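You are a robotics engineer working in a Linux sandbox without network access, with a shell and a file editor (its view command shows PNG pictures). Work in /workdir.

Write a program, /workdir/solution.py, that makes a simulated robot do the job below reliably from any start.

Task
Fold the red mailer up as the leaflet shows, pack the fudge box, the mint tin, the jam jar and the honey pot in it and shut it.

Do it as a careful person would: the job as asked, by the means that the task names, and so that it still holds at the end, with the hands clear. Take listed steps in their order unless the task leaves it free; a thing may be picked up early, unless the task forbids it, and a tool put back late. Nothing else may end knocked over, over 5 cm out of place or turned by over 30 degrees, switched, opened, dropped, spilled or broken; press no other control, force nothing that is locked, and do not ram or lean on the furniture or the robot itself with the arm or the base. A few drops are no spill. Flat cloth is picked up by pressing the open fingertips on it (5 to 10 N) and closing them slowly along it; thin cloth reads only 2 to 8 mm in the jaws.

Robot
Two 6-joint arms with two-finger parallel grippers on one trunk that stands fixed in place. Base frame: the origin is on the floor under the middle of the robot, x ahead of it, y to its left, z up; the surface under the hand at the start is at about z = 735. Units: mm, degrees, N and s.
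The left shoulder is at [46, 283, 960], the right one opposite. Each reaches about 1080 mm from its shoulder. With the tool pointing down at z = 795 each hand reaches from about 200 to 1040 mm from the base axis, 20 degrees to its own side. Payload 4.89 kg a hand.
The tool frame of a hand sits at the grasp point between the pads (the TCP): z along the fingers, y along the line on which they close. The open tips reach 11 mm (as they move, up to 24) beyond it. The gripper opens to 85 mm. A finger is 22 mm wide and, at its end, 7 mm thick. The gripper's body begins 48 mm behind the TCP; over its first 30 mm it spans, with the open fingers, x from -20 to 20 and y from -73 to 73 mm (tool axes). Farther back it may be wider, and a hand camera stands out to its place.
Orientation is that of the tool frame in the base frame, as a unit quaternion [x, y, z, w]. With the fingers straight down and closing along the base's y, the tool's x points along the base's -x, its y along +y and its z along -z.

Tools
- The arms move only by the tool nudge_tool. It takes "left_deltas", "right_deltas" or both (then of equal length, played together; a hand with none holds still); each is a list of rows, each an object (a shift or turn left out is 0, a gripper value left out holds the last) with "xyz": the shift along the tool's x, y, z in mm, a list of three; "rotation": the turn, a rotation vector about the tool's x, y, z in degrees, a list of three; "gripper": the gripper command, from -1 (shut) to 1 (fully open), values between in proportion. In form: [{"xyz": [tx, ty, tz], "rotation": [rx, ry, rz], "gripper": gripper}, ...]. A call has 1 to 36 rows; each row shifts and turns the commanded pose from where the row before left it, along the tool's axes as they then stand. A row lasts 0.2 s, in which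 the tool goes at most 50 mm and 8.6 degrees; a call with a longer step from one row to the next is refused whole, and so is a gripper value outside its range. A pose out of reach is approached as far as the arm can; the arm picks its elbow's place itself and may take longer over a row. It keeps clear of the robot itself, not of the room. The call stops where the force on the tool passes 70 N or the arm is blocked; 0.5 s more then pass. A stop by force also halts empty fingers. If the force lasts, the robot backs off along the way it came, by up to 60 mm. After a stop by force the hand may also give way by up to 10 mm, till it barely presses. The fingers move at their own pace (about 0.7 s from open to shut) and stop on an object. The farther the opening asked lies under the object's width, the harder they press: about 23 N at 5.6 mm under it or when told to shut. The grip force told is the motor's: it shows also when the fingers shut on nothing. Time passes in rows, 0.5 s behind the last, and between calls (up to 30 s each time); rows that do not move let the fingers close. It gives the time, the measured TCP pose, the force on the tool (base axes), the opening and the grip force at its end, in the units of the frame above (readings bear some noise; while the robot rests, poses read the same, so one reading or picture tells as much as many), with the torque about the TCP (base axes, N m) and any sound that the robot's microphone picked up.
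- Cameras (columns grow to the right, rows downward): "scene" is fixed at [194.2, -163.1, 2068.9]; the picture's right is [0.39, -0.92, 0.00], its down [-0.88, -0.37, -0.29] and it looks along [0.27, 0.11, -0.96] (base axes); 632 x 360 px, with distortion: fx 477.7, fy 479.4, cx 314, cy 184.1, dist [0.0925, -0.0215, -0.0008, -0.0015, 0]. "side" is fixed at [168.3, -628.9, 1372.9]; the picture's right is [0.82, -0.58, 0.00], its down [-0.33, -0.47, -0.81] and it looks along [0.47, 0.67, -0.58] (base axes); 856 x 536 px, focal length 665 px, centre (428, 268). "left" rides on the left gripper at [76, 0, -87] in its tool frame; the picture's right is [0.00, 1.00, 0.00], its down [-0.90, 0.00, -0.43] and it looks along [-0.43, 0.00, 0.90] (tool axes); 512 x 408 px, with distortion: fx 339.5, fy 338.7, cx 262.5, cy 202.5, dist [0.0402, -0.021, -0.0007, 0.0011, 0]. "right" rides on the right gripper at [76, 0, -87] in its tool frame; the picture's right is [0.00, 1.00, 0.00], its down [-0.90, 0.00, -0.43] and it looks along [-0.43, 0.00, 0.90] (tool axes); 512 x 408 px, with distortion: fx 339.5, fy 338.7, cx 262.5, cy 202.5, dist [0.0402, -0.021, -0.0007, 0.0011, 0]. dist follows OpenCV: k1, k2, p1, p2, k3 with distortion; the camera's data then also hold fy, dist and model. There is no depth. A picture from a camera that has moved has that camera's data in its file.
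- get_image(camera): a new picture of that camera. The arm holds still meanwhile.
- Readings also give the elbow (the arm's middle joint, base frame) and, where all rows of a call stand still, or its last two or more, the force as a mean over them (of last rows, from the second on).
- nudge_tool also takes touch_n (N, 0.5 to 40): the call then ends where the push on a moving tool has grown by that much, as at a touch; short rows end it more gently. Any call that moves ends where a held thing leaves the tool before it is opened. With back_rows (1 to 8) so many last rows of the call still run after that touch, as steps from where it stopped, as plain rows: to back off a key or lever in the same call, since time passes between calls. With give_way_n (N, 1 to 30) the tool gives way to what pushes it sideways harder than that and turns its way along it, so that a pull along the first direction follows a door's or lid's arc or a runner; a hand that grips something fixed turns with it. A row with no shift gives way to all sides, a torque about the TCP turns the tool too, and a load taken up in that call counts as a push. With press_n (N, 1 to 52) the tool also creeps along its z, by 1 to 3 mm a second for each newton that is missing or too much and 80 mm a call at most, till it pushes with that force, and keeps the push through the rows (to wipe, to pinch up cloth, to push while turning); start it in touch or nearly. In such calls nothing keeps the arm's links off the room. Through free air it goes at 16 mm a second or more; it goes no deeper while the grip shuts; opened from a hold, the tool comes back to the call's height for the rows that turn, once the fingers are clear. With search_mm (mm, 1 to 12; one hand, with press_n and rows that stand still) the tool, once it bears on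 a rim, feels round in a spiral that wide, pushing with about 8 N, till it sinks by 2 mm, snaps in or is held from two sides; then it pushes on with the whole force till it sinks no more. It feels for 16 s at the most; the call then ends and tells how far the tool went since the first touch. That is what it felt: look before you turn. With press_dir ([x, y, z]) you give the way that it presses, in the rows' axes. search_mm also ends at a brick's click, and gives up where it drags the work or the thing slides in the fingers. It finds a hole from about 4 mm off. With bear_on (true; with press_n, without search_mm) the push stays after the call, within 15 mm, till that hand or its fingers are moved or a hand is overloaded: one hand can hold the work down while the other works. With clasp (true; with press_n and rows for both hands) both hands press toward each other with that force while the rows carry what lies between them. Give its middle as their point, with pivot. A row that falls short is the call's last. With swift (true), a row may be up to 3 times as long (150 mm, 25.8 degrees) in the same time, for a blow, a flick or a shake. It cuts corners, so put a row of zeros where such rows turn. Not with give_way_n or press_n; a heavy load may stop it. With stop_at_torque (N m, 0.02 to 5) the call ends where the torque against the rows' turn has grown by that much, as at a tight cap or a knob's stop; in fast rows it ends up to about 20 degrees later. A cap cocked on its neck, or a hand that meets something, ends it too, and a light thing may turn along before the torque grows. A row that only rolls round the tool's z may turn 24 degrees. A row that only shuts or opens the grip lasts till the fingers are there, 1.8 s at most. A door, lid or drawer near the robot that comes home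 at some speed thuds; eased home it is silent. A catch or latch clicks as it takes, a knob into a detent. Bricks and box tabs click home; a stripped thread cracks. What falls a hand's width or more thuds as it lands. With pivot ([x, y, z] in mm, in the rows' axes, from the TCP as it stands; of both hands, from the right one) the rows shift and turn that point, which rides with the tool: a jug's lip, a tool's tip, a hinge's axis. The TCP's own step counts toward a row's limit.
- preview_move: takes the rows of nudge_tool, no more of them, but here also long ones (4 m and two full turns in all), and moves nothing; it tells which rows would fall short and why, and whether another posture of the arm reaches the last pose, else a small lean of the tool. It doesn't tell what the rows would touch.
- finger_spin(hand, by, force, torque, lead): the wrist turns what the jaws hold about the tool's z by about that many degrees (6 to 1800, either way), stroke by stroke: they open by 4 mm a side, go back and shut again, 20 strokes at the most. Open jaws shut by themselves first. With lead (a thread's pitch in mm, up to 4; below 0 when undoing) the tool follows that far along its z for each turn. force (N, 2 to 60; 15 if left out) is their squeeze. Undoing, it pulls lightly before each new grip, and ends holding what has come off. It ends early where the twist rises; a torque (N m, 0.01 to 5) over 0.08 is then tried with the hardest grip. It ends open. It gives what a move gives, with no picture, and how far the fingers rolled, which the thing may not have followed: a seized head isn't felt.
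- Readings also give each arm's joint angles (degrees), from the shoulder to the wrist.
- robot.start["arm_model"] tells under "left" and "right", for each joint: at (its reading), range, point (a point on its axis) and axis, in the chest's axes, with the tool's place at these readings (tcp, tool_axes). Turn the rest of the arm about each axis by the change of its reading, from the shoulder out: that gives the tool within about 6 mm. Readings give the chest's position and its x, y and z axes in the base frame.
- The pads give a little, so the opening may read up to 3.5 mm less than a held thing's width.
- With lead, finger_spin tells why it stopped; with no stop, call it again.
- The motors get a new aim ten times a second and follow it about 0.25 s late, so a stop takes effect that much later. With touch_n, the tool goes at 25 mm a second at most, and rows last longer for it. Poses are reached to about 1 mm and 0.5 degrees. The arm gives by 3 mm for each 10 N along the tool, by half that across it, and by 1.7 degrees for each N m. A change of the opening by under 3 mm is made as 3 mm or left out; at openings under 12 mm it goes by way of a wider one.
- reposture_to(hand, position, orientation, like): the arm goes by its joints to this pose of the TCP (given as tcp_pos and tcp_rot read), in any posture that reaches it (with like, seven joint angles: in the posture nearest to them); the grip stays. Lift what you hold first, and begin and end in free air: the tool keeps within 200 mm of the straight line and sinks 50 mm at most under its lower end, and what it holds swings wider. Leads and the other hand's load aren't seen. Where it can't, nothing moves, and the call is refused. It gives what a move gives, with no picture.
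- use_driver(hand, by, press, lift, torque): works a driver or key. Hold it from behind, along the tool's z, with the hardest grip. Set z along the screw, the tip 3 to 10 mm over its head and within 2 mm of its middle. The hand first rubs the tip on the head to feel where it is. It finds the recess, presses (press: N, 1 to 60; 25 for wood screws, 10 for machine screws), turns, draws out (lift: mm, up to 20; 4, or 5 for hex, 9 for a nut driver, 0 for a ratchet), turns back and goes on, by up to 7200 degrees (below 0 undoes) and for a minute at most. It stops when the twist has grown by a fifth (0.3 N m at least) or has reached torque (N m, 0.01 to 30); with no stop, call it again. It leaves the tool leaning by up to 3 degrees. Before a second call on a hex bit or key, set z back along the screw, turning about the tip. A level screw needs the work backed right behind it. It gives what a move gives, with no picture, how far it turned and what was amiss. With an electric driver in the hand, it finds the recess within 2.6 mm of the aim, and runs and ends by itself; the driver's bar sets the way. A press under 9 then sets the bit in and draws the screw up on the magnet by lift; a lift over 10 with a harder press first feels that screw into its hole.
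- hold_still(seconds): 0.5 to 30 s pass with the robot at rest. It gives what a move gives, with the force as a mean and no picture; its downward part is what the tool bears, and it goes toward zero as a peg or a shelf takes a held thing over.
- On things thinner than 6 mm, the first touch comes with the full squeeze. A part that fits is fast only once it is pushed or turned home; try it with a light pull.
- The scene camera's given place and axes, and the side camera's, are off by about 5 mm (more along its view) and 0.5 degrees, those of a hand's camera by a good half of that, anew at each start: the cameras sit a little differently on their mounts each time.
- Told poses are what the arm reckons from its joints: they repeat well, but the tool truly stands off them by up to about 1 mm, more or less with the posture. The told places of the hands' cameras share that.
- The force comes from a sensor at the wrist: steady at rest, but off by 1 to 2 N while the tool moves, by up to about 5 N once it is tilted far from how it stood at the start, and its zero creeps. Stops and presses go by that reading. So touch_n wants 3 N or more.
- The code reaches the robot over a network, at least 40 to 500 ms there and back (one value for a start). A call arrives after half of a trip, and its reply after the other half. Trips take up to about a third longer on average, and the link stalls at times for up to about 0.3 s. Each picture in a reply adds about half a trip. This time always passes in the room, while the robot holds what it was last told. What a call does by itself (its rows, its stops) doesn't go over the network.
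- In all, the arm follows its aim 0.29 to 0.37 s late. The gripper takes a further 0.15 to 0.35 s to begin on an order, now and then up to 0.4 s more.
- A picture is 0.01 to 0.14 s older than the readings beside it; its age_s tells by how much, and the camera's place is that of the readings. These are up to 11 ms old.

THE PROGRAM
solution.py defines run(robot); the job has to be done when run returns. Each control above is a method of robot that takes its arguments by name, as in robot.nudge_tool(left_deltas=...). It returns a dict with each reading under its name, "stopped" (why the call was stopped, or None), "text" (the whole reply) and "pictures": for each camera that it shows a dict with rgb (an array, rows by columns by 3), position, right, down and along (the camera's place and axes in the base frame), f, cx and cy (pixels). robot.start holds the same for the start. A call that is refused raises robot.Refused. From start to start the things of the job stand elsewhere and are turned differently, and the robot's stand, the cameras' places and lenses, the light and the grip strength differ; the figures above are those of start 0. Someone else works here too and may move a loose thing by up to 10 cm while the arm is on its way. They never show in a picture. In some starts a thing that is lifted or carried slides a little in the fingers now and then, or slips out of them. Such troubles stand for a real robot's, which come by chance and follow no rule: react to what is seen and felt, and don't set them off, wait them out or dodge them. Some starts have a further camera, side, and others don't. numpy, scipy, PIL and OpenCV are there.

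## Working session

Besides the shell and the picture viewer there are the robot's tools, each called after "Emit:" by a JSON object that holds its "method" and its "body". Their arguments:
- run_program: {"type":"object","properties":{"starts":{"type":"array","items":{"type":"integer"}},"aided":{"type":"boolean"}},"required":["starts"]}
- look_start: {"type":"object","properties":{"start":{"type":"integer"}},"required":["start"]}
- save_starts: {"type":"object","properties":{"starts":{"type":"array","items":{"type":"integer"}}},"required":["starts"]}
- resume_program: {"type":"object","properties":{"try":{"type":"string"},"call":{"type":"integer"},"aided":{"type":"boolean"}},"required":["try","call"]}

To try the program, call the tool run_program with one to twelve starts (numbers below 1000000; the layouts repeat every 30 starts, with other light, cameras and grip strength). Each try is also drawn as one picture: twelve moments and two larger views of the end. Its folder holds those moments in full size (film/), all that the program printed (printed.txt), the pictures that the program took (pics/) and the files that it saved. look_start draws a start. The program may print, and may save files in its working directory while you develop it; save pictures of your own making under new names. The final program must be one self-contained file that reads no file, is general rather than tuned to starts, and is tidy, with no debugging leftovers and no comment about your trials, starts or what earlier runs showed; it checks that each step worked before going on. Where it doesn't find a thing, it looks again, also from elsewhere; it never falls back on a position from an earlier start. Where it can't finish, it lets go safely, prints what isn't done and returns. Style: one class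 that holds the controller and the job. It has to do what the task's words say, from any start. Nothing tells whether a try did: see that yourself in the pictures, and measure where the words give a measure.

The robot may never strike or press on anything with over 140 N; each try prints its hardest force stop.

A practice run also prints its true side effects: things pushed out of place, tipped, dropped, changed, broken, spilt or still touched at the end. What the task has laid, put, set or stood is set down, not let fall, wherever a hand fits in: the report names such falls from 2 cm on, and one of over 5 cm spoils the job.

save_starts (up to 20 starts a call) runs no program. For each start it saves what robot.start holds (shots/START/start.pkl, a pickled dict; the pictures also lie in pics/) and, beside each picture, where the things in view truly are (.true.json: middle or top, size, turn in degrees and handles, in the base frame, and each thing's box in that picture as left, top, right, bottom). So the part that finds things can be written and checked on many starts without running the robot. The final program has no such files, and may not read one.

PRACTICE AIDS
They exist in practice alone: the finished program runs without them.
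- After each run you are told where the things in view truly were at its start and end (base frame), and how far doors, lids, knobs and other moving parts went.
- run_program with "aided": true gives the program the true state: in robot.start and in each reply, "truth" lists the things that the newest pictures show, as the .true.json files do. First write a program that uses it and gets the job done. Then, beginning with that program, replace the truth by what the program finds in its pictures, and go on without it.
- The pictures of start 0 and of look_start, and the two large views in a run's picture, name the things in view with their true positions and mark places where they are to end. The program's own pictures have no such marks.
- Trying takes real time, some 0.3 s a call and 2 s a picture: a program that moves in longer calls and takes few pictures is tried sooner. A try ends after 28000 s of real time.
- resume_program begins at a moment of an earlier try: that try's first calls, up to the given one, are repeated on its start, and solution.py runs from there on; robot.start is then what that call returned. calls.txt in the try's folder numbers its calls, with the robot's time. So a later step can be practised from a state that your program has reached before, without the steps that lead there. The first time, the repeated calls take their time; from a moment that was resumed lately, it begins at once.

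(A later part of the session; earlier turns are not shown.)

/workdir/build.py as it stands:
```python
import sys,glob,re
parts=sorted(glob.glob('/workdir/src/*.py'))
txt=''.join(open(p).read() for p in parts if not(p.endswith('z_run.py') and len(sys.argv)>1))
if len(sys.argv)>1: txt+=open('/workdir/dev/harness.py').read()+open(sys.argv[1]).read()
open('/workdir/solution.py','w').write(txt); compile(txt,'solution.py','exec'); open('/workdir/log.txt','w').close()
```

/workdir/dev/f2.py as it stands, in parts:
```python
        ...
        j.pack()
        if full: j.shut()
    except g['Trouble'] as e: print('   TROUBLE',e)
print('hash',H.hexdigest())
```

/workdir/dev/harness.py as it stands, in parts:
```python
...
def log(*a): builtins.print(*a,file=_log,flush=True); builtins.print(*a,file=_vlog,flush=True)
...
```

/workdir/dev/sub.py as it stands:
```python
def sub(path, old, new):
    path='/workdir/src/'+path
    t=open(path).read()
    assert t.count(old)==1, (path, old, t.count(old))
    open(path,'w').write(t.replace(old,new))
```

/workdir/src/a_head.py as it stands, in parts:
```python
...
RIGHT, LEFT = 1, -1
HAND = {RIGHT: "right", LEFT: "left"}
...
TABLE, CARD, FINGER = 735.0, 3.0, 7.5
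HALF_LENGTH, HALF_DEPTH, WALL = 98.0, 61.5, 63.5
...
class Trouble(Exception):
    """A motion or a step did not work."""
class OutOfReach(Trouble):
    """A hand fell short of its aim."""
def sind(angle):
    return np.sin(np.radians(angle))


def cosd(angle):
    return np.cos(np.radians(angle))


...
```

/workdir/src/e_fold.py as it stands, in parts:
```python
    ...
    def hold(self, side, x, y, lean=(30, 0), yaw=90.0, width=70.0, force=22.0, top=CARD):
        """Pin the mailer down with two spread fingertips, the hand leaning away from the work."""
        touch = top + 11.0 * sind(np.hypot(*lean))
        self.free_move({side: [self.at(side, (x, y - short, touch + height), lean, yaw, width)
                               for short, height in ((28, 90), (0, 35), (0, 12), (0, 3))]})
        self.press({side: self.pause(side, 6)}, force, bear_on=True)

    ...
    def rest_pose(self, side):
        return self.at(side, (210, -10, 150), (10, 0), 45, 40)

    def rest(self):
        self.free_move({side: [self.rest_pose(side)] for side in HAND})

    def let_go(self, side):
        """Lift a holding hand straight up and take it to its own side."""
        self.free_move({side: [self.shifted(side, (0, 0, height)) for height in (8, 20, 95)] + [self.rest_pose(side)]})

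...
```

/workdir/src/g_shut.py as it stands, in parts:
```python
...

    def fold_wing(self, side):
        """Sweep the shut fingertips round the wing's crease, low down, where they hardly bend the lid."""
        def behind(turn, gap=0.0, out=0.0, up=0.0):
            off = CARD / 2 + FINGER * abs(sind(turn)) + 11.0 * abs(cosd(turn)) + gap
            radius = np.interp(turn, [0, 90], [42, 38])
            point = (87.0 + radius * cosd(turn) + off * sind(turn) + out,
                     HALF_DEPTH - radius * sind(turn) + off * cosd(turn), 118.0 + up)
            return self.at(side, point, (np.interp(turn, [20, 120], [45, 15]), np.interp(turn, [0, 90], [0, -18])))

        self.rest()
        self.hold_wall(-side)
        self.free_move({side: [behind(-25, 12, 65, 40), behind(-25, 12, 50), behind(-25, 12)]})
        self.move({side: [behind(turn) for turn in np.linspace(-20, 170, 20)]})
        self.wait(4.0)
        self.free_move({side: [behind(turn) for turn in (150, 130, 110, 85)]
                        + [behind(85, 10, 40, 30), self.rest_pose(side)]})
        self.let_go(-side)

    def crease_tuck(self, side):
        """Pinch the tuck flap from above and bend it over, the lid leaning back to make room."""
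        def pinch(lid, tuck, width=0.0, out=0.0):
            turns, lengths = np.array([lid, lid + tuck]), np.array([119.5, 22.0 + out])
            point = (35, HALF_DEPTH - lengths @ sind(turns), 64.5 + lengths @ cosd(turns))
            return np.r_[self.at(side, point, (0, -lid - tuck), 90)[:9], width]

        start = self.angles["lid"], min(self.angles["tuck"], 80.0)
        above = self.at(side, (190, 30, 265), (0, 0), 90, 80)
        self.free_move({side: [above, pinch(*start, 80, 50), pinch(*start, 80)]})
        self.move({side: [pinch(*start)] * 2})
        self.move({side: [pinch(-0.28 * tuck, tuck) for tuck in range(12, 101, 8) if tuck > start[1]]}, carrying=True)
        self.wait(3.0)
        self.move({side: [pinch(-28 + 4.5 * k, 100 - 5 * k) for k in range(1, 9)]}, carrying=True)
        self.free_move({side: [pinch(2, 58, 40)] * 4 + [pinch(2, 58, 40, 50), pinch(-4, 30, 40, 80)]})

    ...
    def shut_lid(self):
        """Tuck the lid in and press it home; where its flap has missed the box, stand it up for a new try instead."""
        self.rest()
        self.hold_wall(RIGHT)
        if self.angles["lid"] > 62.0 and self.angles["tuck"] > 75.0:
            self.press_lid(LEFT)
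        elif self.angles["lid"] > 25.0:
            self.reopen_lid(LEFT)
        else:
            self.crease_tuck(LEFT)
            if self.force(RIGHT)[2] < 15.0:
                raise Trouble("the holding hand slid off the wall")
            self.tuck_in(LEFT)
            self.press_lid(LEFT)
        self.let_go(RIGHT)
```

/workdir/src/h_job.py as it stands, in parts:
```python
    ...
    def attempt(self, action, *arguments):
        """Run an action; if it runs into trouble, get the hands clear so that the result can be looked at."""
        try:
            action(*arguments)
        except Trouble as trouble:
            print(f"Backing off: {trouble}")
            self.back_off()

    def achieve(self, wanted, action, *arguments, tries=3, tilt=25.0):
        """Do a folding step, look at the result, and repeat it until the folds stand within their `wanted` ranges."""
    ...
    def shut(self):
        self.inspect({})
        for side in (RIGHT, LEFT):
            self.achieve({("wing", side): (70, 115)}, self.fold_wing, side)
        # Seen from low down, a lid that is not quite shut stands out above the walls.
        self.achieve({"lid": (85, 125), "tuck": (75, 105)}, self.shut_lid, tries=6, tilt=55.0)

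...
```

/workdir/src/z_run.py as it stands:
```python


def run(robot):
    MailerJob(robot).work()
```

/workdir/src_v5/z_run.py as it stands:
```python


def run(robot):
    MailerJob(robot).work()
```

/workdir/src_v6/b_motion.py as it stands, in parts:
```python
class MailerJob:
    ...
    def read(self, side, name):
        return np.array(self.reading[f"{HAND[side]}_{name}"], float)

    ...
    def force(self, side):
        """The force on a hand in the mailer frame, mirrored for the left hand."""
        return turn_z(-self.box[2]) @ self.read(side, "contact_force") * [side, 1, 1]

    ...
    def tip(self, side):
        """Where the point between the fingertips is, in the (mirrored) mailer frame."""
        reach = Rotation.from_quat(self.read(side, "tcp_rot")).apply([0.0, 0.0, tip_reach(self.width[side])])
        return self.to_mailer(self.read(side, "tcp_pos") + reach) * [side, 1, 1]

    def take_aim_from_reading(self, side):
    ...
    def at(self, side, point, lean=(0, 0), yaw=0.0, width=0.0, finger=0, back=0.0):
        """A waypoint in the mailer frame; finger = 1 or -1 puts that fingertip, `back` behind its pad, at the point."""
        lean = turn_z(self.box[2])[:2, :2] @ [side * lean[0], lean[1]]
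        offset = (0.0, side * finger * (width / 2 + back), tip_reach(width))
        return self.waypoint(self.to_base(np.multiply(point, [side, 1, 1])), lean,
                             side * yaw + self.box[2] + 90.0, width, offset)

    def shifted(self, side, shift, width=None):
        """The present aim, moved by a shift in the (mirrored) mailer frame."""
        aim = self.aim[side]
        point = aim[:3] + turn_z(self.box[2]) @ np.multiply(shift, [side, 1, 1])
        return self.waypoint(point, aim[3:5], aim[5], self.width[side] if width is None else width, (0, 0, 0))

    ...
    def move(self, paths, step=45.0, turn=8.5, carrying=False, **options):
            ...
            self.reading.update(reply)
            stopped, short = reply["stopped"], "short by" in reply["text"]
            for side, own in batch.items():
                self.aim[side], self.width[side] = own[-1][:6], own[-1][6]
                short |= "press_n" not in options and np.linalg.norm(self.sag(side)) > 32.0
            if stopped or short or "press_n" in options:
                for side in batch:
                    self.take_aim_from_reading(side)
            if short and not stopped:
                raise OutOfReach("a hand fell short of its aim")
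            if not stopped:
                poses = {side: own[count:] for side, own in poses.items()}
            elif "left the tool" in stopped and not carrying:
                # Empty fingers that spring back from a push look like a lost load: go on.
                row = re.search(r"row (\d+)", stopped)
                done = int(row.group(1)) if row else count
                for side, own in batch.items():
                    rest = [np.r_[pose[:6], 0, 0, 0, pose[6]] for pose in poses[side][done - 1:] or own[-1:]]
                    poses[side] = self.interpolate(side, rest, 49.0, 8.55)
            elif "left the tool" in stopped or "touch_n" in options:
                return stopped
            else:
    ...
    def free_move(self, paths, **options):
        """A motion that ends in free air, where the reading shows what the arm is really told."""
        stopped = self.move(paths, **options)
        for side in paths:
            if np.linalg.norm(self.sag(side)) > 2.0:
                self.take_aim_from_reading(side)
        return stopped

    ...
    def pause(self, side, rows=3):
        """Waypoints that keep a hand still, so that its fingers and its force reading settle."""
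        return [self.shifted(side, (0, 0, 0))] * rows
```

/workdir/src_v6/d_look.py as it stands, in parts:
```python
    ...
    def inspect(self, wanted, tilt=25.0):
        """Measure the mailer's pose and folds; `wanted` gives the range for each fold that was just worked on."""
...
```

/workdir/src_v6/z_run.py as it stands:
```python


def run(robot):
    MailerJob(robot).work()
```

```bash
cd /workdir && cat runs/078_start188/mylog.txt | cut -c1-250
```

```text
----------- 17:17:31
t: 682.6
left_tcp_pos: [489.6, 99.4, 817.9]
left_tcp_rot: [0.697, 0.684, -0.152, 0.153]
left_contact_force: [-2.4, 3.2, 27.5]
left_mean force: [-3.95, 1.91, 24.05]
left_still pressing with: 32
left_torque: [-0.41, 0.01, 0.03]
left_grip_width: 32.0
left_finger_force: 5.3
left_joint angles: [10.8, 20.8, 0.0, 126.2, 151.9, 65.6, -79.2]
left_elbow: [207.0, 385.0, 1356.9]
right_tcp_pos: [480.9, -227.0, 907.4]
right_tcp_rot: [-0.376, 0.922, 0.081, 0.036]
right_contact_force: [1.1, -0.2, 0.4]
right_mean force: [0.98, -0.28, 0.37]
right_torque: [0.03, 0.15, 0.03]
right_grip_width: 40.5
right_finger_force: 0.0
right_joint angles: [2.2, 2.1, 0.0, 125.7, 128.5, 79.9, -42.0]
right_elbow: [75.1, -412.0, 1384.9]
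left joints allow a turn about the tool's z of: [90.0, -250.0]
chest position: [-0.3, -0.1, 959.9]
chest axes: [[1.0, 0.0, 0.0005], [0.0, 1.0, 0.0], [-0.0005, 0.0, 1.0]] None
right t 682.6 tip [209.5 -11.3 150.2] F [0.2 1.1 0.4] w 40.5 aim [ 480.9 -227.   907.4   -0.3  -10.2   44.4] q [  2.2   2.1   0.  125.7 128.5  79.9 -42. ]
left t 682.6 tip [103.   -5.7  61.6] F [ 3.2 -2.4 27.5] w 32.0 aim [489.6  99.4 817.9   0.2  24.9 -91.1] q [ 10.8  20.8   0.  126.2 151.9  65.6 -79.2]
== start [494.0, -14.0, 736.0] -91.0 tilt 0 BW=90 FW=89 lBE=91 lFE=91 lI=94 lO=90 lT=85 rT=88
right t 684.9 tip [209.5 -11.4 150.3] F [0.3 1.1 0.3] w 40.5 aim [ 480.9 -227.   907.4   -0.3  -10.2   44.4] q [  2.2   2.1   0.  125.7 128.5  79.9 -42. ]
left t 684.9 tip [103.3  -5.2  61.3] F [ 3.5 -3.7 30.4] w 31.3 aim [489.6  99.4 817.9   0.2  24.9 -91.1] q [ 10.6  20.9   0.  126.3 152.   65.3 -79.2]
==    [494.0, -14.0, 736.0] -91.0 tilt 0 BW=90 FW=89 lFE=91 lI=94 lO=90 lT=85 rT=88
right t 686.7 tip [209.5 -11.4 150.3] F [0.2 0.8 0.1] w 40.5 aim [ 480.9 -227.   907.4   -0.3  -10.2   44.4] q [  2.2   2.1   0.  125.7 128.5  79.9 -42. ]
left t 686.7 tip [103.3  -5.2  61.3] F [ 3.7 -3.7 31. ] w 31.3 aim [489.6  99.4 817.9   0.2  24.9 -91.1] q [ 10.6  20.9   0.  126.3 152.   65.3 -79.2]
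==    [494.0, -14.0, 736.0] -91.0 tilt 0 BW=90 FW=89 lFE=91 lI=94 lO=90 lT=85 rT=88
right t 688.5 tip [209.5 -11.4 150.3] F [0.1 0.9 0.2] w 40.5 aim [ 480.9 -227.   907.4   -0.3  -10.2   44.4] q [  2.2   2.1   0.  125.7 128.5  79.9 -42. ]
left t 688.5 tip [103.2  -5.2  61.3] F [ 3.5 -3.5 30.3] w 31.3 aim [489.6  99.4 817.9   0.2  24.9 -91.1] q [ 10.6  20.9   0.  126.3 152.   65.3 -79.2]
==    [494.0, -14.0, 736.0] -91.0 tilt 0 BW=90 FW=89 lFE=91 lI=94 lO=90 lT=85 rT=88
right t 690.4 tip [209.5 -11.4 150.3] F [0.5 0.9 0.1] w 40.5 aim [ 480.9 -227.   907.4   -0.3  -10.2   44.4] q [  2.2   2.1   0.  125.7 128.5  79.9 -42. ]
left t 690.4 tip [103.2  -5.1  61.3] F [ 3.3 -3.5 30.2] w 31.3 aim [489.6  99.4 817.9   0.2  24.9 -91.1] q [ 10.6  20.9   0.  126.3 152.1  65.3 -79.2]
==    [494.0, -14.0, 736.0] -91.0 tilt 0 BW=90 FW=89 lFE=91 lI=94 lO=90 lT=85 rT=88
real 17 robot 690
```

Emit:
{"method": "resume_program", "body": {"try": "076_start188", "call": 306, "aided": true}}

```text
start 188: the program ran to its end; ended at 695 s after 11 calls; force stops 0; side effects: none; picture: runs/079_start188/film.png
truly, at the start (base frame, mm): red mailer middle [634.0, -87.0, 736.0], turned -23.0 degrees; fudge box middle [446.0, -455.0, 746.0], turned 163.0 degrees; red mailer inside top [636.0, -84.0, 738.0], turned -23.0 degrees; mint tin middle [758.0, -289.0, 747.0], turned -76.0 degrees; jam jar middle [659.0, 313.0, 753.0], turned -14.0 degrees; honey pot middle [509.0, 289.0, 753.0], turned -89.0 degrees; red mailer left lid wing middle [606.0, 127.0, 736.0], turned to 0.0 degrees (shut 90.0, open 0.0); red mailer right front ear middle [711.0, -220.0, 736.0], turned to -0.0 degrees (shut 90.0, open 0.0); red mailer left back ear middle [558.0, 45.0, 736.0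], turned to 0.0 degrees (shut 90.0, open 0.0); red mailer front wall middle [598.0, -172.0, 736.0], turned to 0.0 degrees (shut 90.0, open 0.0); red mailer left wall top middle [483.0, -22.0, 736.0], turned to 0.0 degrees (shut 90.0, open 0.0); red mailer left inner wall middle [451.0, -9.0, 736.0], turned to 0.0 degrees (shut 90.0, open 0.0); red mailer left outer wall middle [515.0, -36.0, 736.0], turned to 0.0 degrees (shut 90.0, open 0.0); red mailer lid middle [707.0, 82.0, 736.0], turned to -0.0 degrees (shut 90.0, open 0.0); red mailer back wall middle [671.0, -2.0, 736.0], turned to -0.0 degrees (shut 90.0, open 0.0); red mailer right outer wall middle [754.0, -138.0, 736.0], turned to 0.0 degrees (shut 90.0, open 0.0)
truly, at the end (base frame, mm): red mailer middle [494.0, -21.0, 736.0], turned -90.0 degrees; fudge box middle [467.0, -35.0, 749.0], turned 89.0 degrees; red mailer inside top [498.0, -21.0, 738.0], turned -90.0 degrees; mint tin middle [522.0, 6.0, 750.0], turned -81.0 degrees; jam jar middle [524.0, -53.0, 756.0], turned -14.0 degrees; honey pot middle [471.0, 26.0, 756.0], turned -90.0 degrees; red mailer left wall top middle [494.0, 74.0, 800.0], turned to 83.6 degrees (shut 90.0, open 0.0); red mailer left outer wall middle [494.0, 77.0, 768.0], turned to 89.6 degrees (shut 90.0, open 0.0); red mailer left inner wall middle [494.0, 70.0, 769.0], turned to 95.7 degrees (shut 90.0, open 0.0); red mailer right lid wing middle [554.0, -132.0, 860.0], turned to 0.2 degrees (shut 90.0, open 0.0); red mailer left back ear middle [528.0, 73.0, 767.0], turned to 89.7 degrees (shut 90.0, open 0.0); red mailer left lid wing middle [556.0, 89.0, 860.0], turned to -1.5 degrees (shut 90.0, open 0.0); red mailer right wall top middle [493.0, -117.0, 800.0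], turned to 87.8 degrees (shut 90.0, open 0.0); red mailer lid middle [555.0, -22.0, 859.0], turned to -0.6 degrees (shut 90.0, open 0.0); red mailer front wall middle [432.0, -21.0, 768.0], turned to 89.4 degrees (shut 90.0, open 0.0); red mailer back wall middle [555.0, -22.0, 768.0], turned to 90.3 degrees (shut 90.0, open 0.0)
truly, parts that move: red mailer left lid wing turns from 90 (shut) to 0 (open) degrees: 0 at the start, -1.5 to 0 on the way, -1.5 at the end; red mailer right front ear turns from 90 (shut) to 0 (open) degrees: -0 at the start, -0 to 89.8 on the way, 89.8 at the end; red mailer left back ear turns from 90 (shut) to 0 (open) degrees: 0 at the start, 0 to 90.9 on the way, 89.7 at the end; red mailer front wall turns from 90 (shut) to 0 (open) degrees: 0 at the start, 0 to 89.4 on the way, 89.4 at the end; red mailer left wall top turns from 90 (shut) to 0 (open) degrees: 0 at the start, 0 to 84.9 on the way, 83.6 at the end; red mailer left inner wall turns from 90 (shut) to 0 (open) degrees: 0 at the start, 0 to 95.7 on the way, 95.7 at the end; red mailer left outer wall turns from 90 (shut) to 0 (open) degrees: 0 at the start, 0 to 90.4 on the way, 89.6 at the end; red mailer lid turns from 90 (shut) to 0 (open) degrees: -0 at the start, -0.6 to -0 on the way, -0.6 at the end
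```

```bash
cd /workdir && cp dev/final_076.py solution.py; cat runs/079_start188/mylog.txt | cut -c1-330 | grep -v -E "elbow|chest|joint angles"; grep -n "hold_wall" src/*.py; sed -n 200,330p src/e_fold.py
```

```text
----------- 17:19:10
t: 687.4
left_tcp_pos: [487.7, 98.1, 791.9]
left_tcp_rot: [0.695, 0.688, -0.148, 0.145]
left_contact_force: [-0.7, -0.2, -0.9]
left_still pressing with: 32
left_torque: [0.04, -0.09, 0.01]
left_grip_width: 30.9
left_finger_force: 0.1
right_tcp_pos: [596.0, -145.5, 870.4]
right_tcp_rot: [0.007, 0.924, 0.382, 0.004]
right_contact_force: [1.6, 0.5, -0.6]
right_torque: [0.02, 0.16, 0.17]
right_grip_width: 0.0
right_finger_force: 29.7
right joints allow a turn about the tool's z of: [170.0, -170.0]
stopped in row 13 (left hand): the held thing left the tool; the commanded pose is now the measured one stopped in row 13 (left hand): the held thing left the tool; the commanded pose is now the measured one
right t 687.4 tip [113.8 103.1 118.2] F [-0.5  1.6 -0.6] w 0.0 aim [ 596.  -145.5  870.4   -0.8  -44.9   -0.9] q [ -3.3  24.4   0.  115.8 138.   45.2  -3.3]
left t 687.4 tip [102.   -7.6  35.3] F [-0.2 -0.7 -0.9] w 30.9 aim [487.7  98.1 791.9   0.4  23.9 -90.6] q [ 11.4  24.3   0.  126.7 155.6  66.4 -78.3]
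== start [494.0, -21.0, 736.0] -90.0 tilt 0 BW=90 FW=89 lBE=90 lFE=90 lI=96 lO=90 lT=84 rBE=90 rT=88
right t 689.7 tip [113.8 103.1 118.2] F [-0.4  1.8 -0.6] w 0.0 aim [ 596.  -145.5  870.4   -0.8  -44.9   -0.9] q [ -3.3  24.4   0.  115.8 138.   45.2  -3.3]
left t 689.7 tip [102.1  -7.6  35. ] F [-0.3 -0.7 -0.8] w 30.9 aim [487.7  98.1 791.9   0.4  23.9 -90.6] q [ 11.4  24.3   0.  126.7 155.7  66.4 -78.3]
==    [494.0, -21.0, 736.0] -90.0 tilt 0 BW=90 FW=89 lBE=90 lI=96 lO=90 lT=84 rT=88
right t 691.5 tip [113.8 103.1 118.2] F [-0.6  1.4 -0.5] w 0.0 aim [ 596.  -145.5  870.4   -0.8  -44.9   -0.9] q [ -3.3  24.4   0.  115.8 138.   45.2  -3.3]
left t 691.5 tip [102.1  -7.7  34.9] F [-0.2 -0.6 -0.8] w 30.9 aim [487.7  98.1 791.9   0.4  23.9 -90.6] q [ 11.4  24.3   0.  126.7 155.7  66.4 -78.3]
==    [494.0, -21.0, 736.0] -90.0 tilt 0 BW=90 FW=89 lBE=90 lI=96 lO=90 lT=84 rT=88
right t 693.4 tip [113.8 103.1 118.2] F [-0.7  1.5 -0.9] w 0.0 aim [ 596.  -145.5  870.4   -0.8  -44.9   -0.9] q [ -3.3  24.4   0.  115.8 138.   45.2  -3.3]
left t 693.4 tip [102.1  -7.6  34.9] F [-0.1 -0.5 -0.7] w 30.9 aim [487.7  98.1 791.9   0.4  23.9 -90.6] q [ 11.4  24.3   0.  126.7 155.7  66.4 -78.3]
==    [494.0, -21.0, 736.0] -90.0 tilt 0 BW=90 FW=89 lBE=90 lI=96 lO=90 lT=84 rT=88
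right t 695.2 tip [113.8 103.1 118.2] F [-0.5  1.2 -0.8] w 0.0 aim [ 596.  -145.5  870.4   -0.8  -44.9   -0.9] q [ -3.3  24.4   0.  115.8 138.   45.2  -3.3]
left t 695.2 tip [102.1  -7.7  34.9] F [-0.3 -0.9 -1.2] w 30.9 aim [487.7  98.1 791.9   0.4  23.9 -90.6] q [ 11.4  24.3   0.  126.7 155.7  66.4 -78.3]
==    [494.0, -21.0, 736.0] -90.0 tilt 0 BW=90 FW=89 lBE=90 lI=96 lO=90 lT=84 rT=88
real 11 robot 695
src/e_fold.py:17:    def hold_wall(self, side):
src/e_fold.py:275:        (self.hold_base if first else self.hold_wall)(-side)
src/g_shut.py:14:        self.hold_wall(-side)
src/g_shut.py:84:        self.hold_wall(RIGHT)

        self.free_move({side: [behind(-25, 12, 65, 80), behind(-25, 12, 50, 15), behind(-25, 12)]})
        self.move({side: [behind(turn) for turn in np.linspace(-20, 168, 20)]})
        self.wait(4.0)
        self.free_move({side: [behind(turn, up=-0.2 * (168 - turn)) for turn in (150, 130, 110, 85)]
                        + [behind(85, up=75)]})

    def straighten_front_wall(self, side):
        path = [self.pushing(side, (55, -HALF_DEPTH), -90, angle, WALL, 14, 6)
                for angle in (68, 78, 86, 92, 94, 94, 94)]
        above = path[0] + np.eye(10)[2] * 50
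        self.free_move({side: [above, path[0]]})
        self.free_move({side: path + path[3::-1] + [above]})

    def prop_back_wall(self, side):
        """Bring a hand round behind the lid and push it till the back wall is upright."""
        def push(angle):
            return self.pushing(side, (35, HALF_DEPTH), 90, angle, 239.5, 30, 20)

        self.free_move({side: [self.shifted(side, (0, 0, height)) for height in (8, 20, 95)]
                        + [self.at(side, (150, -10, 190), (20, 0), 90), self.at(side, (170, 40, 275), (10, 10), 90),
                           self.at(side, (110, 175, 250), (0, 20), 90), push(60)]})
        self.move({side: [push(angle) for angle in (66, 72, 78, 84, 88, 92, 94, 94)]})

    def stand_side(self, side):
        """Bend the inner wall up, then stand the outer wall up by it, the jaws opening round the roll.

        A strip that is already partly folded is taken up where it stands.
        """
        def lifting(outer, roll, out=0.0, up=0.0):
            turns = outer + np.array([0.0, 7.0, max(roll, rolled), max(roll, rolled) - 90.0])
            lengths = np.array([63.1, 6.8, 29.0, CARD / 2])
            point = (HALF_LENGTH + lengths @ cosd(turns) + out, -8, CARD / 2 + lengths @ sind(turns) + up)
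            lean, width = np.interp(outer, [30, 60], [45, 38]), np.interp(outer, [30, 50], [0, 42])
            return self.at(side, point, (lean, -6), 0, width, 1, FINGER)

        stood = min(self.angles["outer", side], 70.0)
        rolled = min(self.angles["top", side] + self.angles["inner", side], 100.0)
        if stood + rolled < 20.0:
            self.raise_edge(side, (229.5, 0), 0, 65, 70)
        stages = [(0, 30), (0, 40), (2, 50), (6, 60)]
        stages += [(outer, 66) for outer in (*range(12, 31, 6), *range(32, 61, 2), *range(64, 85, 4))]
        stages = [(outer, roll) for outer, roll in stages if outer > stood - 10.0]
        self.free_move({side: [lifting(*stages[0], out, up) for out, up in ((50, 55), (45, 0), (20, 0))]})
        self.move({side: [lifting(*stage) for stage in stages]}, step=8.0)

    def roll_side(self, side, prop):
        """With one finger behind the outer wall, roll the inner wall down with the other."""
        def rolling(width, height, lean, x=101.5):
            return [self.at(side, (x, 15, height + 1.5), (lean, -15), 0, width, -1)] * 3

        # The other hand can leave once the roll springs against both fingers, which a creased one does later.
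        gripped = 5 if self.angles["inner", side] > 55.0 else 2
        for number, stage in enumerate([(36, 52, 30), (36, 47, 20), (38, 42, 13), (38, 36, 9), (32, 30, 5),
                                        (25, 26, 2), (18, 24, 0), (15, 22, 0, 100.5)]):
            if prop and number == gripped:
                self.prop_back_wall(-side)
            self.move({side: rolling(*stage)}, step=4.0)

    def seat_tabs(self, side):
        """Bear on the top of the double wall with the palm and work the jaws till the tabs click into their slots."""
        self.move({side: [self.at(side, (93.0, 14, 28), (0, -38), 0, 15)]}, step=6.0, turn=4.0)
        self.move({side: [self.at(side, (94.3, 14, 16), (0, -38), 0, 14)] * 3}, step=4.0)
        for force in (26.0, 29.0, 33.0, 38.0, 44.0, 50.0, 55.0):
            deeper = np.clip(force / STIFFNESS - max(self.force(side)[2] / STIFFNESS, self.sag(side)[2]), 0.8, 9.0)
            for shift, width in ((-deeper, 14), (0, 0)):
                self.move({side: [self.shifted(side, (0, 0, shift), width)] * 5})
                if "click" in self.reading["text"]:
                    return
        raise Trouble("the tabs did not click")

    def fold_side(self, side):
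        """Roll a side strip into a double wall over its ears; for the first one, the other hand props the back wall."""
        first = self.angles["outer", -side] < 45.0
        self.rest()
        (self.hold_base if first else self.hold_wall)(-side)
        self.stand_side(side)
        self.roll_side(side, first)
        self.seat_tabs(side)
        if first:
            self.free_move({-side: [self.shifted(-side, (0, 50, 0)), self.shifted(-side, (60, 90, 60)),
                                    self.at(-side, (220, 60, 270), (10, 0), 90)]})
        self.free_move({side: [self.at(side, (92, 14, 20), (0, -38), 0, 24)] * 4
                        + [self.at(side, (92, 0, 95), (0, -38), 0, 24), self.rest_pose(side)]})
        if not first:
            self.let_go(-side)
```

```bash
cd /workdir && grep -n -A1 "def hold_wall" src_v6/e_fold.py; cat > dev/x18.py <<'EOF'
def state188(j):
    j.box=np.array([494.25, -13.59, -90.53]); j.angles={'base': 0.0, 'front': 89.7, 'back': 89.0, 'lid': 2.1, 'tuck': 3.1, ('front ear', 1): 85.8, ('front ear', -1): 86.0, ('back ear', 1): 90.0, ('back ear', -1): 89.7, ('wing', 1): 0.0, ('wing', -1): 0.0, ('outer', 1): 89.3, ('outer', -1): 89.0, ('top', 1): 93.9, ('top', -1): 91.0, ('inner', 1): 91.9, ('inner', -1): 90.0}
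    j.mounts={k:np.array(v) for k,v in {'right': [0.18, -0.869, 0.608, -0.055, -0.063, 0.261], 'left': [0.331, -1.054, -1.106, 0.178, -0.19, 0.037]}.items()}
def experiment(j):
    state188(j); j.both=True; j.verbose=False
    j.aim[RIGHT][5]=90; j.aim[LEFT][5]=-90
    for s in HAND: j.take_aim_from_reading(s)
    def behind(turn, gap=0.0, out=0.0, up=0.0):
        off = CARD / 2 + FINGER * abs(sind(turn)) + 11.0 * abs(cosd(turn)) + gap
        point = (87.0 + 42 * cosd(turn) + off * sind(turn) + out, HALF_DEPTH - 42 * sind(turn) + off * cosd(turn), 118.0 + up)
        return j.at(RIGHT, point, (45, 0))
    def show(label): log('   ',label,'tip',j.tip(LEFT),'F',j.force(LEFT),'w',j.read(LEFT,'grip_width'),'ff',j.read(LEFT,'finger_force'),'tq',j.read(LEFT,'torque')*10)
    for x,lean in VARIANTS:
        j.rest(); log('--- variant',x,lean)
        j.hold(LEFT,x,-8,(lean,0),90,32,force=32,top=59.5+(24-lean)*0.1); show('pressed')
        j.free_move({RIGHT: [behind(-25, 22, 65, 40), behind(-25, 22, 50), behind(-25, 22)]}); show('moved  ')
        j.free_move({RIGHT: [behind(-25, 22, 50), behind(-25, 22, 65, 40), j.rest_pose(RIGHT)]}); show('back   ')
        ok=j.force(LEFT)[2]>15
        if not ok: j.take_aim_from_reading(LEFT); j.free_move({LEFT:[j.shifted(LEFT,(10,0,0))]})
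        j.let_go(LEFT)
        if not ok: j.inspect({})
VARIANTS=[(100,24),(102,24),(102,14),(104,14),(103,18),(105,18),(103,24),(105,24),(106,14)]
EOF
python3 build.py dev/x18.py
```

```text
17:    def hold_wall(self, side):
18-        self.hold(side, 103, -8, (30, 0), 90, 60, force=32, top=59.0)
```

Emit:
{"method": "resume_program", "body": {"try": "076_start188", "call": 302}}

```text
start 188: the program ran to its end; ended at 829 s after 63 calls; force stops 0; side effects: none; picture: runs/080_start188/film.png
truly, at the start (base frame, mm): red mailer middle [634.0, -87.0, 736.0], turned -23.0 degrees; fudge box middle [446.0, -455.0, 746.0], turned 163.0 degrees; red mailer inside top [636.0, -84.0, 738.0], turned -23.0 degrees; mint tin middle [758.0, -289.0, 747.0], turned -76.0 degrees; jam jar middle [659.0, 313.0, 753.0], turned -14.0 degrees; honey pot middle [509.0, 289.0, 753.0], turned -89.0 degrees; red mailer left lid wing middle [606.0, 127.0, 736.0], turned to 0.0 degrees (shut 90.0, open 0.0); red mailer right front ear middle [711.0, -220.0, 736.0], turned to -0.0 degrees (shut 90.0, open 0.0); red mailer left back ear middle [558.0, 45.0, 736.0], turned to 0.0 degrees (shut 90.0, open 0.0); red mailer front wall middle [598.0, -172.0, 736.0], turned to 0.0 degrees (shut 90.0, open 0.0); red mailer left wall top middle [483.0, -22.0, 736.0], turned to 0.0 degrees (shut 90.0, open 0.0); red mailer left inner wall middle [451.0, -9.0, 736.0], turned to 0.0 degrees (shut 90.0, open 0.0); red mailer left outer wall middle [515.0, -36.0, 736.0], turned to 0.0 degrees (shut 90.0, open 0.0); red mailer lid middle [707.0, 82.0, 736.0], turned to -0.0 degrees (shut 90.0, open 0.0); red mailer back wall middle [671.0, -2.0, 736.0], turned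 to -0.0 degrees (shut 90.0, open 0.0); red mailer right outer wall middle [754.0, -138.0, 736.0], turned to 0.0 degrees (shut 90.0, open 0.0)
truly, at the end (base frame, mm): red mailer middle [496.0, -15.0, 736.0], turned -91.0 degrees; fudge box middle [470.0, -30.0, 749.0], turned 89.0 degrees; red mailer inside top [500.0, -15.0, 738.0], turned -91.0 degrees; mint tin middle [525.0, 10.0, 750.0], turned -82.0 degrees; jam jar middle [525.0, -49.0, 756.0], turned -15.0 degrees; honey pot middle [474.0, 31.0, 756.0], turned -91.0 degrees; red mailer right lid wing middle [554.0, -127.0, 860.0], turned to 0.2 degrees (shut 90.0, open 0.0); red mailer left lid wing middle [560.0, 94.0, 860.0], turned to -1.3 degrees (shut 90.0, open 0.0); red mailer right wall top middle [494.0, -110.0, 800.0], turned to 87.6 degrees (shut 90.0, open 0.0); red mailer left wall top middle [498.0, 80.0, 800.0], turned to 84.0 degrees (shut 90.0, open 0.0); red mailer right outer wall middle [494.0, -114.0, 768.0], turned to 89.6 degrees (shut 90.0, open 0.0); red mailer left outer wall middle [498.0, 83.0, 768.0], turned to 89.6 degrees (shut 90.0, open 0.0); red mailer right inner wall middle [494.0, -106.0, 769.0], turned to 91.8 degrees (shut 90.0, open 0.0); red mailer right front ear middle [460.0, -109.0, 767.0], turned to 89.7 degrees (shut 90.0, open 0.0); red mailer left inner wall middle [498.0, 76.0, 769.0], turned to 95.3 degrees (shut 90.0, open 0.0); red mailer left front ear middle [464.0, 81.0, 767.0], turned to 90.0 degrees (shut 90.0, open 0.0)
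truly, parts that move: red mailer left lid wing turns from 90 (shut) to 0 (open) degrees: 0 at the start, -1.4 to 0 on the way, -1.3 at the end; red mailer right front ear turns from 90 (shut) to 0 (open) degrees: -0 at the start, -0 to 89.8 on the way, 89.7 at the end; red mailer left back ear turns from 90 (shut) to 0 (open) degrees: 0 at the start, 0 to 90.9 on the way, 90 at the end; red mailer front wall turns from 90 (shut) to 0 (open) degrees: 0 at the start, 0 to 89.6 on the way, 89.6 at the end; red mailer left wall top turns from 90 (shut) to 0 (open) degrees: 0 at the start, 0 to 84.9 on the way, 84 at the end; red mailer left inner wall turns from 90 (shut) to 0 (open) degrees: 0 at the start, 0 to 95.3 on the way, 95.3 at the end; red mailer left outer wall turns from 90 (shut) to 0 (open) degrees: 0 at the start, 0 to 90.4 on the way, 89.6 at the end; red mailer lid turns from 90 (shut) to 0 (open) degrees: -0 at the start, -0.1 to -0 on the way, -0.1 at the end
```

```bash
cd /workdir && cp dev/final_076.py solution.py; cat runs/080_start188/mylog.txt | cut -c1-170
```

```text
----------- 17:21:11
--- variant 100 24
    pressed tip [100.8  -7.   63.1] F [ 5.8 -4.1 29. ] w 31.3 ff 4.6 tq [-3.3  1.3 -1.9]
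    moved   tip [101.2  -6.7  62.8] F [ 4.5 -3.7 31.5] w 30.3 ff 6.8 tq [-3.6  1.5 -1. ]
    back    tip [101.2  -6.6  62.8] F [ 4.8 -4.1 31.7] w 30.3 ff 6.5 tq [-3.2  0.6 -0.7]
--- variant 102 24
    pressed tip [101.7  -7.7  62.5] F [ 0.4 -5.4 31.5] w 33.3 ff 6.4 tq [-4.9  3.  -1.1]
    moved   tip [101.9  -7.4  62.4] F [-0.4 -5.2 31. ] w 33.3 ff 5.2 tq [-4.9  2.4 -0.5]
    back    tip [101.9  -7.2  62.4] F [ 0.4 -4.7 30.5] w 33.3 ff 4.9 tq [-4.8  2.6 -0.5]
--- variant 102 14
    pressed tip [100.7  -7.5  63.4] F [ 1.1 -6.  31.1] w 33.7 ff 6.5 tq [-5.   3.2 -0.6]
    moved   tip [100.6  -7.3  63.4] F [ 1.  -5.4 30. ] w 33.3 ff 6.3 tq [-5.4  3.3 -0.7]
    back    tip [100.6  -7.2  63.4] F [ 1.2 -5.  30.8] w 33.3 ff 6.3 tq [-5.2  3.5 -0.6]
--- variant 104 14
    pressed tip [103.   -7.7  62.8] F [ 1.4 -5.8 31.1] w 33.3 ff 6.1 tq [-5.4  3.5 -0.4]
    moved   tip [103.   -7.5  62.8] F [ 0.6 -5.2 30.8] w 33.3 ff 5.8 tq [-5.3  3.6 -0.8]
    back    tip [103.   -7.4  62.8] F [ 1.9 -4.7 30.5] w 33.3 ff 6.2 tq [-5.8  3.5 -0.9]
--- variant 103 18
    pressed tip [101.6  -7.   62.8] F [ 0.6 -5.6 30.9] w 33.3 ff 6.2 tq [-5.2  3.2 -0.4]
    moved   tip [101.7  -6.8  62.8] F [ 0.8 -5.  30.7] w 33.3 ff 5.9 tq [-5.3  2.9 -0.9]
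    back    tip [101.7  -6.6  62.8] F [ 0.8 -4.5 30.9] w 33.3 ff 5.7 tq [-5.1  3.5 -0.9]
--- variant 105 18
    pressed tip [103.5  -7.7  61.9] F [ 0.4 -5.5 31.5] w 33.3 ff 6.2 tq [-5.4  3.7 -0.8]
    moved   tip [103.6  -7.6  62. ] F [ 0.8 -4.8 31.5] w 33.3 ff 5.8 tq [-6.   3.5 -1. ]
    back    tip [103.5  -7.4  61.9] F [ 0.5 -4.4 31.6] w 33.3 ff 5.7 tq [-5.6  3.9 -0.9]
--- variant 103 24
    pressed tip [102.3  -7.8  61.7] F [ 0.9 -5.3 32.4] w 33.3 ff 6.0 tq [-5.3  2.8 -0.8]
    moved   tip [102.7  -7.4  61.6] F [ 0.6 -5.2 32.1] w 33.3 ff 5.5 tq [-5.1  3.1 -0.9]
    back    tip [102.7  -7.3  61.6] F [ 0.5 -4.7 32. ] w 33.3 ff 5.6 tq [-5.2  3.3 -0.8]
--- variant 105 24
    pressed tip [104.6  -7.8  60.6] F [ 0.6 -5.5 32.1] w 33.3 ff 5.6 tq [-5.9  2.8 -0.8]
    moved   tip [104.7  -7.6  60.6] F [ 0.1 -5.4 31.8] w 33.3 ff 5.8 tq [-5.6  2.4 -0.5]
    back    tip [104.7  -7.5  60.5] F [ 0.9 -4.7 31.4] w 33.3 ff 5.0 tq [-5.8  2.7 -0.3]
--- variant 106 14
    pressed tip [104.9  -7.7  62.2] F [ 2.3 -5.3 31. ] w 33.3 ff 6.8 tq [-6.   4.1 -0.9]
    moved   tip [104.9  -7.6  62.2] F [ 1.  -6.  31.7] w 33.3 ff 6.2 tq [-5.7  3.2 -1.1]
    back    tip [104.9  -7.4  62.2] F [ 2.3 -5.5 31.7] w 33.3 ff 6.2 tq [-6.2  3.3 -1.3]
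real 221 robot 829
```

```bash
cd /workdir && rm -rf src_v7 && cp -r src src_v7 && python3 - <<'EOF'
import sys; sys.path.insert(0,'dev')
from sub import sub
sub('src/b_motion.py','''            if short and not stopped:
                raise OutOfReach("a hand fell short of its aim")
''','''            if short and not stopped:
                raise OutOfReach("a hand fell short of its aim")
            if any(f"{HAND[side]}_still pressing" in reply["text"] and self.force(side)[2] < 10.0
                   for side in HAND if side not in batch):
                raise Trouble("the hand that pins the mailer down slid off it")
''')
sub('src/g_shut.py','''            if self.force(RIGHT)[2] < 15.0:
                raise Trouble("the holding hand slid off the wall")
''','')
EOF
cat > dev/x19.py <<'EOF'
def state188(j):
    j.box=np.array([494.25, -13.59, -90.53]); j.angles={'base': 0.0, 'front': 89.7, 'back': 89.0, 'lid': 2.1, 'tuck': 3.1, ('front ear', 1): 85.8, ('front ear', -1): 86.0, ('back ear', 1): 90.0, ('back ear', -1): 89.7, ('wing', 1): 0.0, ('wing', -1): 0.0, ('outer', 1): 89.3, ('outer', -1): 89.0, ('top', 1): 93.9, ('top', -1): 91.0, ('inner', 1): 91.9, ('inner', -1): 90.0}
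    j.mounts={k:np.array(v) for k,v in {'right': [0.18, -0.869, 0.608, -0.055, -0.063, 0.261], 'left': [0.331, -1.054, -1.106, 0.178, -0.19, 0.037]}.items()}
def experiment(j):
    state188(j); j.both=True; j.verbose=False
    j.aim[RIGHT][5]=0; j.aim[LEFT][5]=-90
    for s in HAND: j.take_aim_from_reading(s)
    # the real slip: a short motion of the other hand must notice it
    j.attempt(lambda: j.free_move({RIGHT:j.pause(RIGHT,2)}))
    j.inspect({("wing", RIGHT): (70, 115)})
    cuts={('fold_wing',20):[9,None,15],('crease_tuck',12):[7],('tuck_in',24):[12,20]}
    m=j.move
    def cut(paths,**k):
        (d,p),*_=paths.items(); key=(inspect.stack()[1].function,len(p))
        n=cuts[key].pop(0) if cuts.get(key) else None
        if n is None: return m(paths,**k)
        m({d:p[:n]},**k); raise Trouble(f'injected {key} {n}')
    j.move=cut
    for side in (RIGHT, LEFT):
        j.achieve({("wing", side): (70, 115)}, j.fold_wing, side)
    j.achieve({"lid": (85, 125), "tuck": (75, 105)}, j.shut_lid, tries=9, tilt=55.0)
    log('left over',cuts)
EOF
python3 build.py dev/x19.py
```

```text
Traceback (most recent call last):
  File "<stdin>", line 3, in <module>
  File "/workdir/dev/sub.py", line 3, in sub
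    t=open(path).read()
      ~~~~^^^^^^
FileNotFoundError: [Errno 2] No such file or directory: '/workdir/src/src/b_motion.py'
```

Emit:
{"method": "resume_program", "body": {"try": "076_start188", "call": 306, "aided": true}}

```text
start 188: the program ran to its end; ended at 1070 s after 139 calls; force stops 0; side effects: none; picture: runs/081_start188/film.png
truly, at the start (base frame, mm): red mailer middle [634.0, -87.0, 736.0], turned -23.0 degrees; fudge box middle [446.0, -455.0, 746.0], turned 163.0 degrees; red mailer inside top [636.0, -84.0, 738.0], turned -23.0 degrees; mint tin middle [758.0, -289.0, 747.0], turned -76.0 degrees; jam jar middle [659.0, 313.0, 753.0], turned -14.0 degrees; honey pot middle [509.0, 289.0, 753.0], turned -89.0 degrees; red mailer left lid wing middle [606.0, 127.0, 736.0], turned to 0.0 degrees (shut 90.0, open 0.0); red mailer right front ear middle [711.0, -220.0, 736.0], turned to -0.0 degrees (shut 90.0, open 0.0); red mailer left back ear middle [558.0, 45.0, 736.0], turned to 0.0 degrees (shut 90.0, open 0.0); red mailer front wall middle [598.0, -172.0, 736.0], turned to 0.0 degrees (shut 90.0, open 0.0); red mailer left wall top middle [483.0, -22.0, 736.0], turned to 0.0 degrees (shut 90.0, open 0.0); red mailer left inner wall middle [451.0, -9.0, 736.0], turned to 0.0 degrees (shut 90.0, open 0.0); red mailer left outer wall middle [515.0, -36.0, 736.0], turned to 0.0 degrees (shut 90.0, open 0.0); red mailer lid middle [707.0, 82.0, 736.0], turned to -0.0 degrees (shut 90.0, open 0.0); red mailer back wall middle [671.0, -2.0, 736.0], turned to -0.0 degrees (shut 90.0, open 0.0); red mailer right outer wall middle [754.0, -138.0, 736.0], turned to 0.0 degrees (shut 90.0, open 0.0)
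truly, at the end (base frame, mm): red mailer middle [510.0, -19.0, 736.0], turned -95.0 degrees; fudge box middle [483.0, -30.0, 749.0], turned 84.0 degrees; red mailer inside top [514.0, -19.0, 738.0], turned -95.0 degrees; mint tin middle [540.0, 6.0, 750.0], turned -86.0 degrees; jam jar middle [536.0, -54.0, 756.0], turned -19.0 degrees; honey pot middle [491.0, 31.0, 756.0], turned -95.0 degrees; red mailer right wall top middle [502.0, -114.0, 800.0], turned to 86.5 degrees (shut 90.0, open 0.0); red mailer left wall top middle [519.0, 76.0, 800.0], turned to 82.0 degrees (shut 90.0, open 0.0); red mailer right outer wall middle [502.0, -117.0, 768.0], turned to 89.6 degrees (shut 90.0, open 0.0); red mailer left outer wall middle [519.0, 79.0, 768.0], turned to 89.6 degrees (shut 90.0, open 0.0); red mailer right inner wall middle [502.0, -110.0, 769.0], turned to 92.9 degrees (shut 90.0, open 0.0); red mailer right lid wing middle [503.0, -104.0, 774.0], turned to 94.0 degrees (shut 90.0, open 0.0); red mailer left inner wall middle [519.0, 72.0, 769.0], turned to 97.3 degrees (shut 90.0, open 0.0); red mailer left lid wing middle [518.0, 66.0, 774.0], turned to 93.1 degrees (shut 90.0, open 0.0); red mailer lid middle [511.0, -19.0, 797.0], turned to 91.1 degrees (shut 90.0, open 0.0); red mailer front wall middle [449.0, -14.0, 768.0], turned to 89.3 degrees (shut 90.0, open 0.0)
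truly, parts that move: red mailer left lid wing turns from 90 (shut) to 0 (open) degrees: 0 at the start, -7 to 161.2 on the way, 93.1 at the end; red mailer right front ear turns from 90 (shut) to 0 (open) degrees: -0 at the start, -0 to 90.9 on the way, 90 at the end; red mailer left back ear turns from 90 (shut) to 0 (open) degrees: 0 at the start, 0 to 90.9 on the way, 89.6 at the end; red mailer front wall turns from 90 (shut) to 0 (open) degrees: 0 at the start, 0 to 89.7 on the way, 89.3 at the end; red mailer left wall top turns from 90 (shut) to 0 (open) degrees: 0 at the start, 0 to 84.9 on the way, 82 at the end; red mailer left inner wall turns from 90 (shut) to 0 (open) degrees: 0 at the start, 0 to 97.3 on the way, 97.3 at the end; red mailer left outer wall turns from 90 (shut) to 0 (open) degrees: 0 at the start, 0 to 90.4 on the way, 89.6 at the end; red mailer lid turns from 90 (shut) to 0 (open) degrees: -0 at the start, -25.1 to 91.1 on the way, 91.1 at the end
```

```bash
cd /workdir && cp dev/final_076.py solution.py; cat runs/081_start188/mylog.txt | sed -E 's/ [lr](FE|BE|O|T|I)=[0-9-]+(\/[0-9-]+)?//g' | cut -c1-230; python3 - <<'EOF'
import sys; sys.path.insert(0,'dev')
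from sub import sub
sub('b_motion.py','''            if short and not stopped:
                raise OutOfReach("a hand fell short of its aim")
''','''            if short and not stopped:
                raise OutOfReach("a hand fell short of its aim")
            if any(f"{HAND[side]}_still pressing" in reply["text"] and self.force(side)[2] < 10.0
                   for side in HAND if side not in batch):
                raise Trouble("the hand that pins the mailer down slid off it")
''')
sub('g_shut.py','''            if self.force(RIGHT)[2] < 15.0:
                raise Trouble("the holding hand slid off the wall")
''','')
EOF
diff -r src src_v7
```

```text
----------- 17:27:16
== t693 c4 inspect:experiment box[493.6 -20.7 -90.4] err[-0.4  0.3 -0.4] tilt0 [205 224]/[215 228] FW=90 BW=89 TUCK=3/4
!! c9 fold_wing > cut
>> Backing off: injected ('fold_wing', 20) 9
== t724 c16 inspect:fold_wing box[487.7 -15.9 -94.1] err[-0.3  1.1 -0.1] tilt0 [202 220]/[209 230] FW=90 BW=89 TUCK=3/4 rW=30/30
== t756 c28 inspect:fold_wing box[487.4 -16.7 -94.1] err[-0.6  0.3 -0.1] tilt0 [206 218]/[212 232] FW=90 BW=89 TUCK=3/4 rW=94/94
!! c33 fold_wing > cut
>> Backing off: injected ('fold_wing', 20) 15
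== t789 c40 inspect:fold_wing box[488.8 -20.7 -95.4] err[-1.2  0.3 -0.4] tilt0 [208 248]/[213 259] FW=90 BW=89 TUCK=3/4 rW=95/94 lW=64/65
== t823 c52 inspect:fold_wing box[489.4 -20.3 -95.4] err[-0.6  0.7 -0.4] tilt0 [212 240]/[223 253] FW=90 BW=88 TUCK=3/4 rW=94/94 lW=93/93
!! c58 shut_lid > crease_tuck > cut
>> Backing off: injected ('crease_tuck', 12) 7
== t858 c65 inspect:shut_lid box[508.6 -22.1 -95.6] err[-0.4 -0.1  0.4] tilt0 [190 204]/[203 256] FW=90 BW=90 LID=2 TUCK=11/12 rW=94/94 lW=95/93
!! c77 shut_lid > tuck_in > cut
>> Backing off: injected ('tuck_in', 24) 12
== t910 c84 inspect:shut_lid box[508.2 -19.6 -95.2] err[-0.8  1.4 -0.2] tilt0 [211 221]/[219 255] FW=90 BW=91 LID=16 TUCK=62/62 rW=97/94 lW=95/93
!! c96 shut_lid > tuck_in > cut
>> Backing off: injected ('tuck_in', 24) 20
== t965 c103 inspect:shut_lid box[509.3 -18.4 -95.2] err[ 0.3  1.6 -0.2] tilt0 [205 259]/[211 285] FW=90 BW=91 LID=32 TUCK=64 rW=101/94 lW=95/93
== t998 c115 inspect:shut_lid box[509.2 -19.1 -95.1] err[-0.8 -0.1 -0.1] tilt0 [201 216]/[209 242] FW=90 BW=89 LID=-2 TUCK=57 rW=94/94 lW=95/93
== t1070 c139 inspect:shut_lid box[510.  -18.8 -94.8] err[0.  0.2 0.2] tilt0 [204 228]/[206 230] FW=90/89 BW=89 LID=106/91 TUCK=91 rW=96/94 lW=95/93
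left over {('fold_wing', 20): [], ('crease_tuck', 12): [], ('tuck_in', 24): []}
real 541 robot 1070
diff -r src/b_motion.py src_v7/b_motion.py
120,122d119
<             if any(f"{HAND[side]}_still pressing" in reply["text"] and self.force(side)[2] < 10.0
<                    for side in HAND if side not in batch):
<                 raise Trouble("the hand that pins the mailer down slid off it")
diff -r src/g_shut.py src_v7/g_shut.py
90a91,92
>             if self.force(RIGHT)[2] < 15.0:
>                 raise Trouble("the holding hand slid off the wall")
```

```bash
cd /workdir && python3 - <<'EOF'
t=open('dev/x19.py').read()
i=t.index("    cuts=")
open('dev/x20.py','w').write(t[:i]+"    j.shut()\n")
EOF
python3 build.py dev/x20.py
```

```text
(no output)
```

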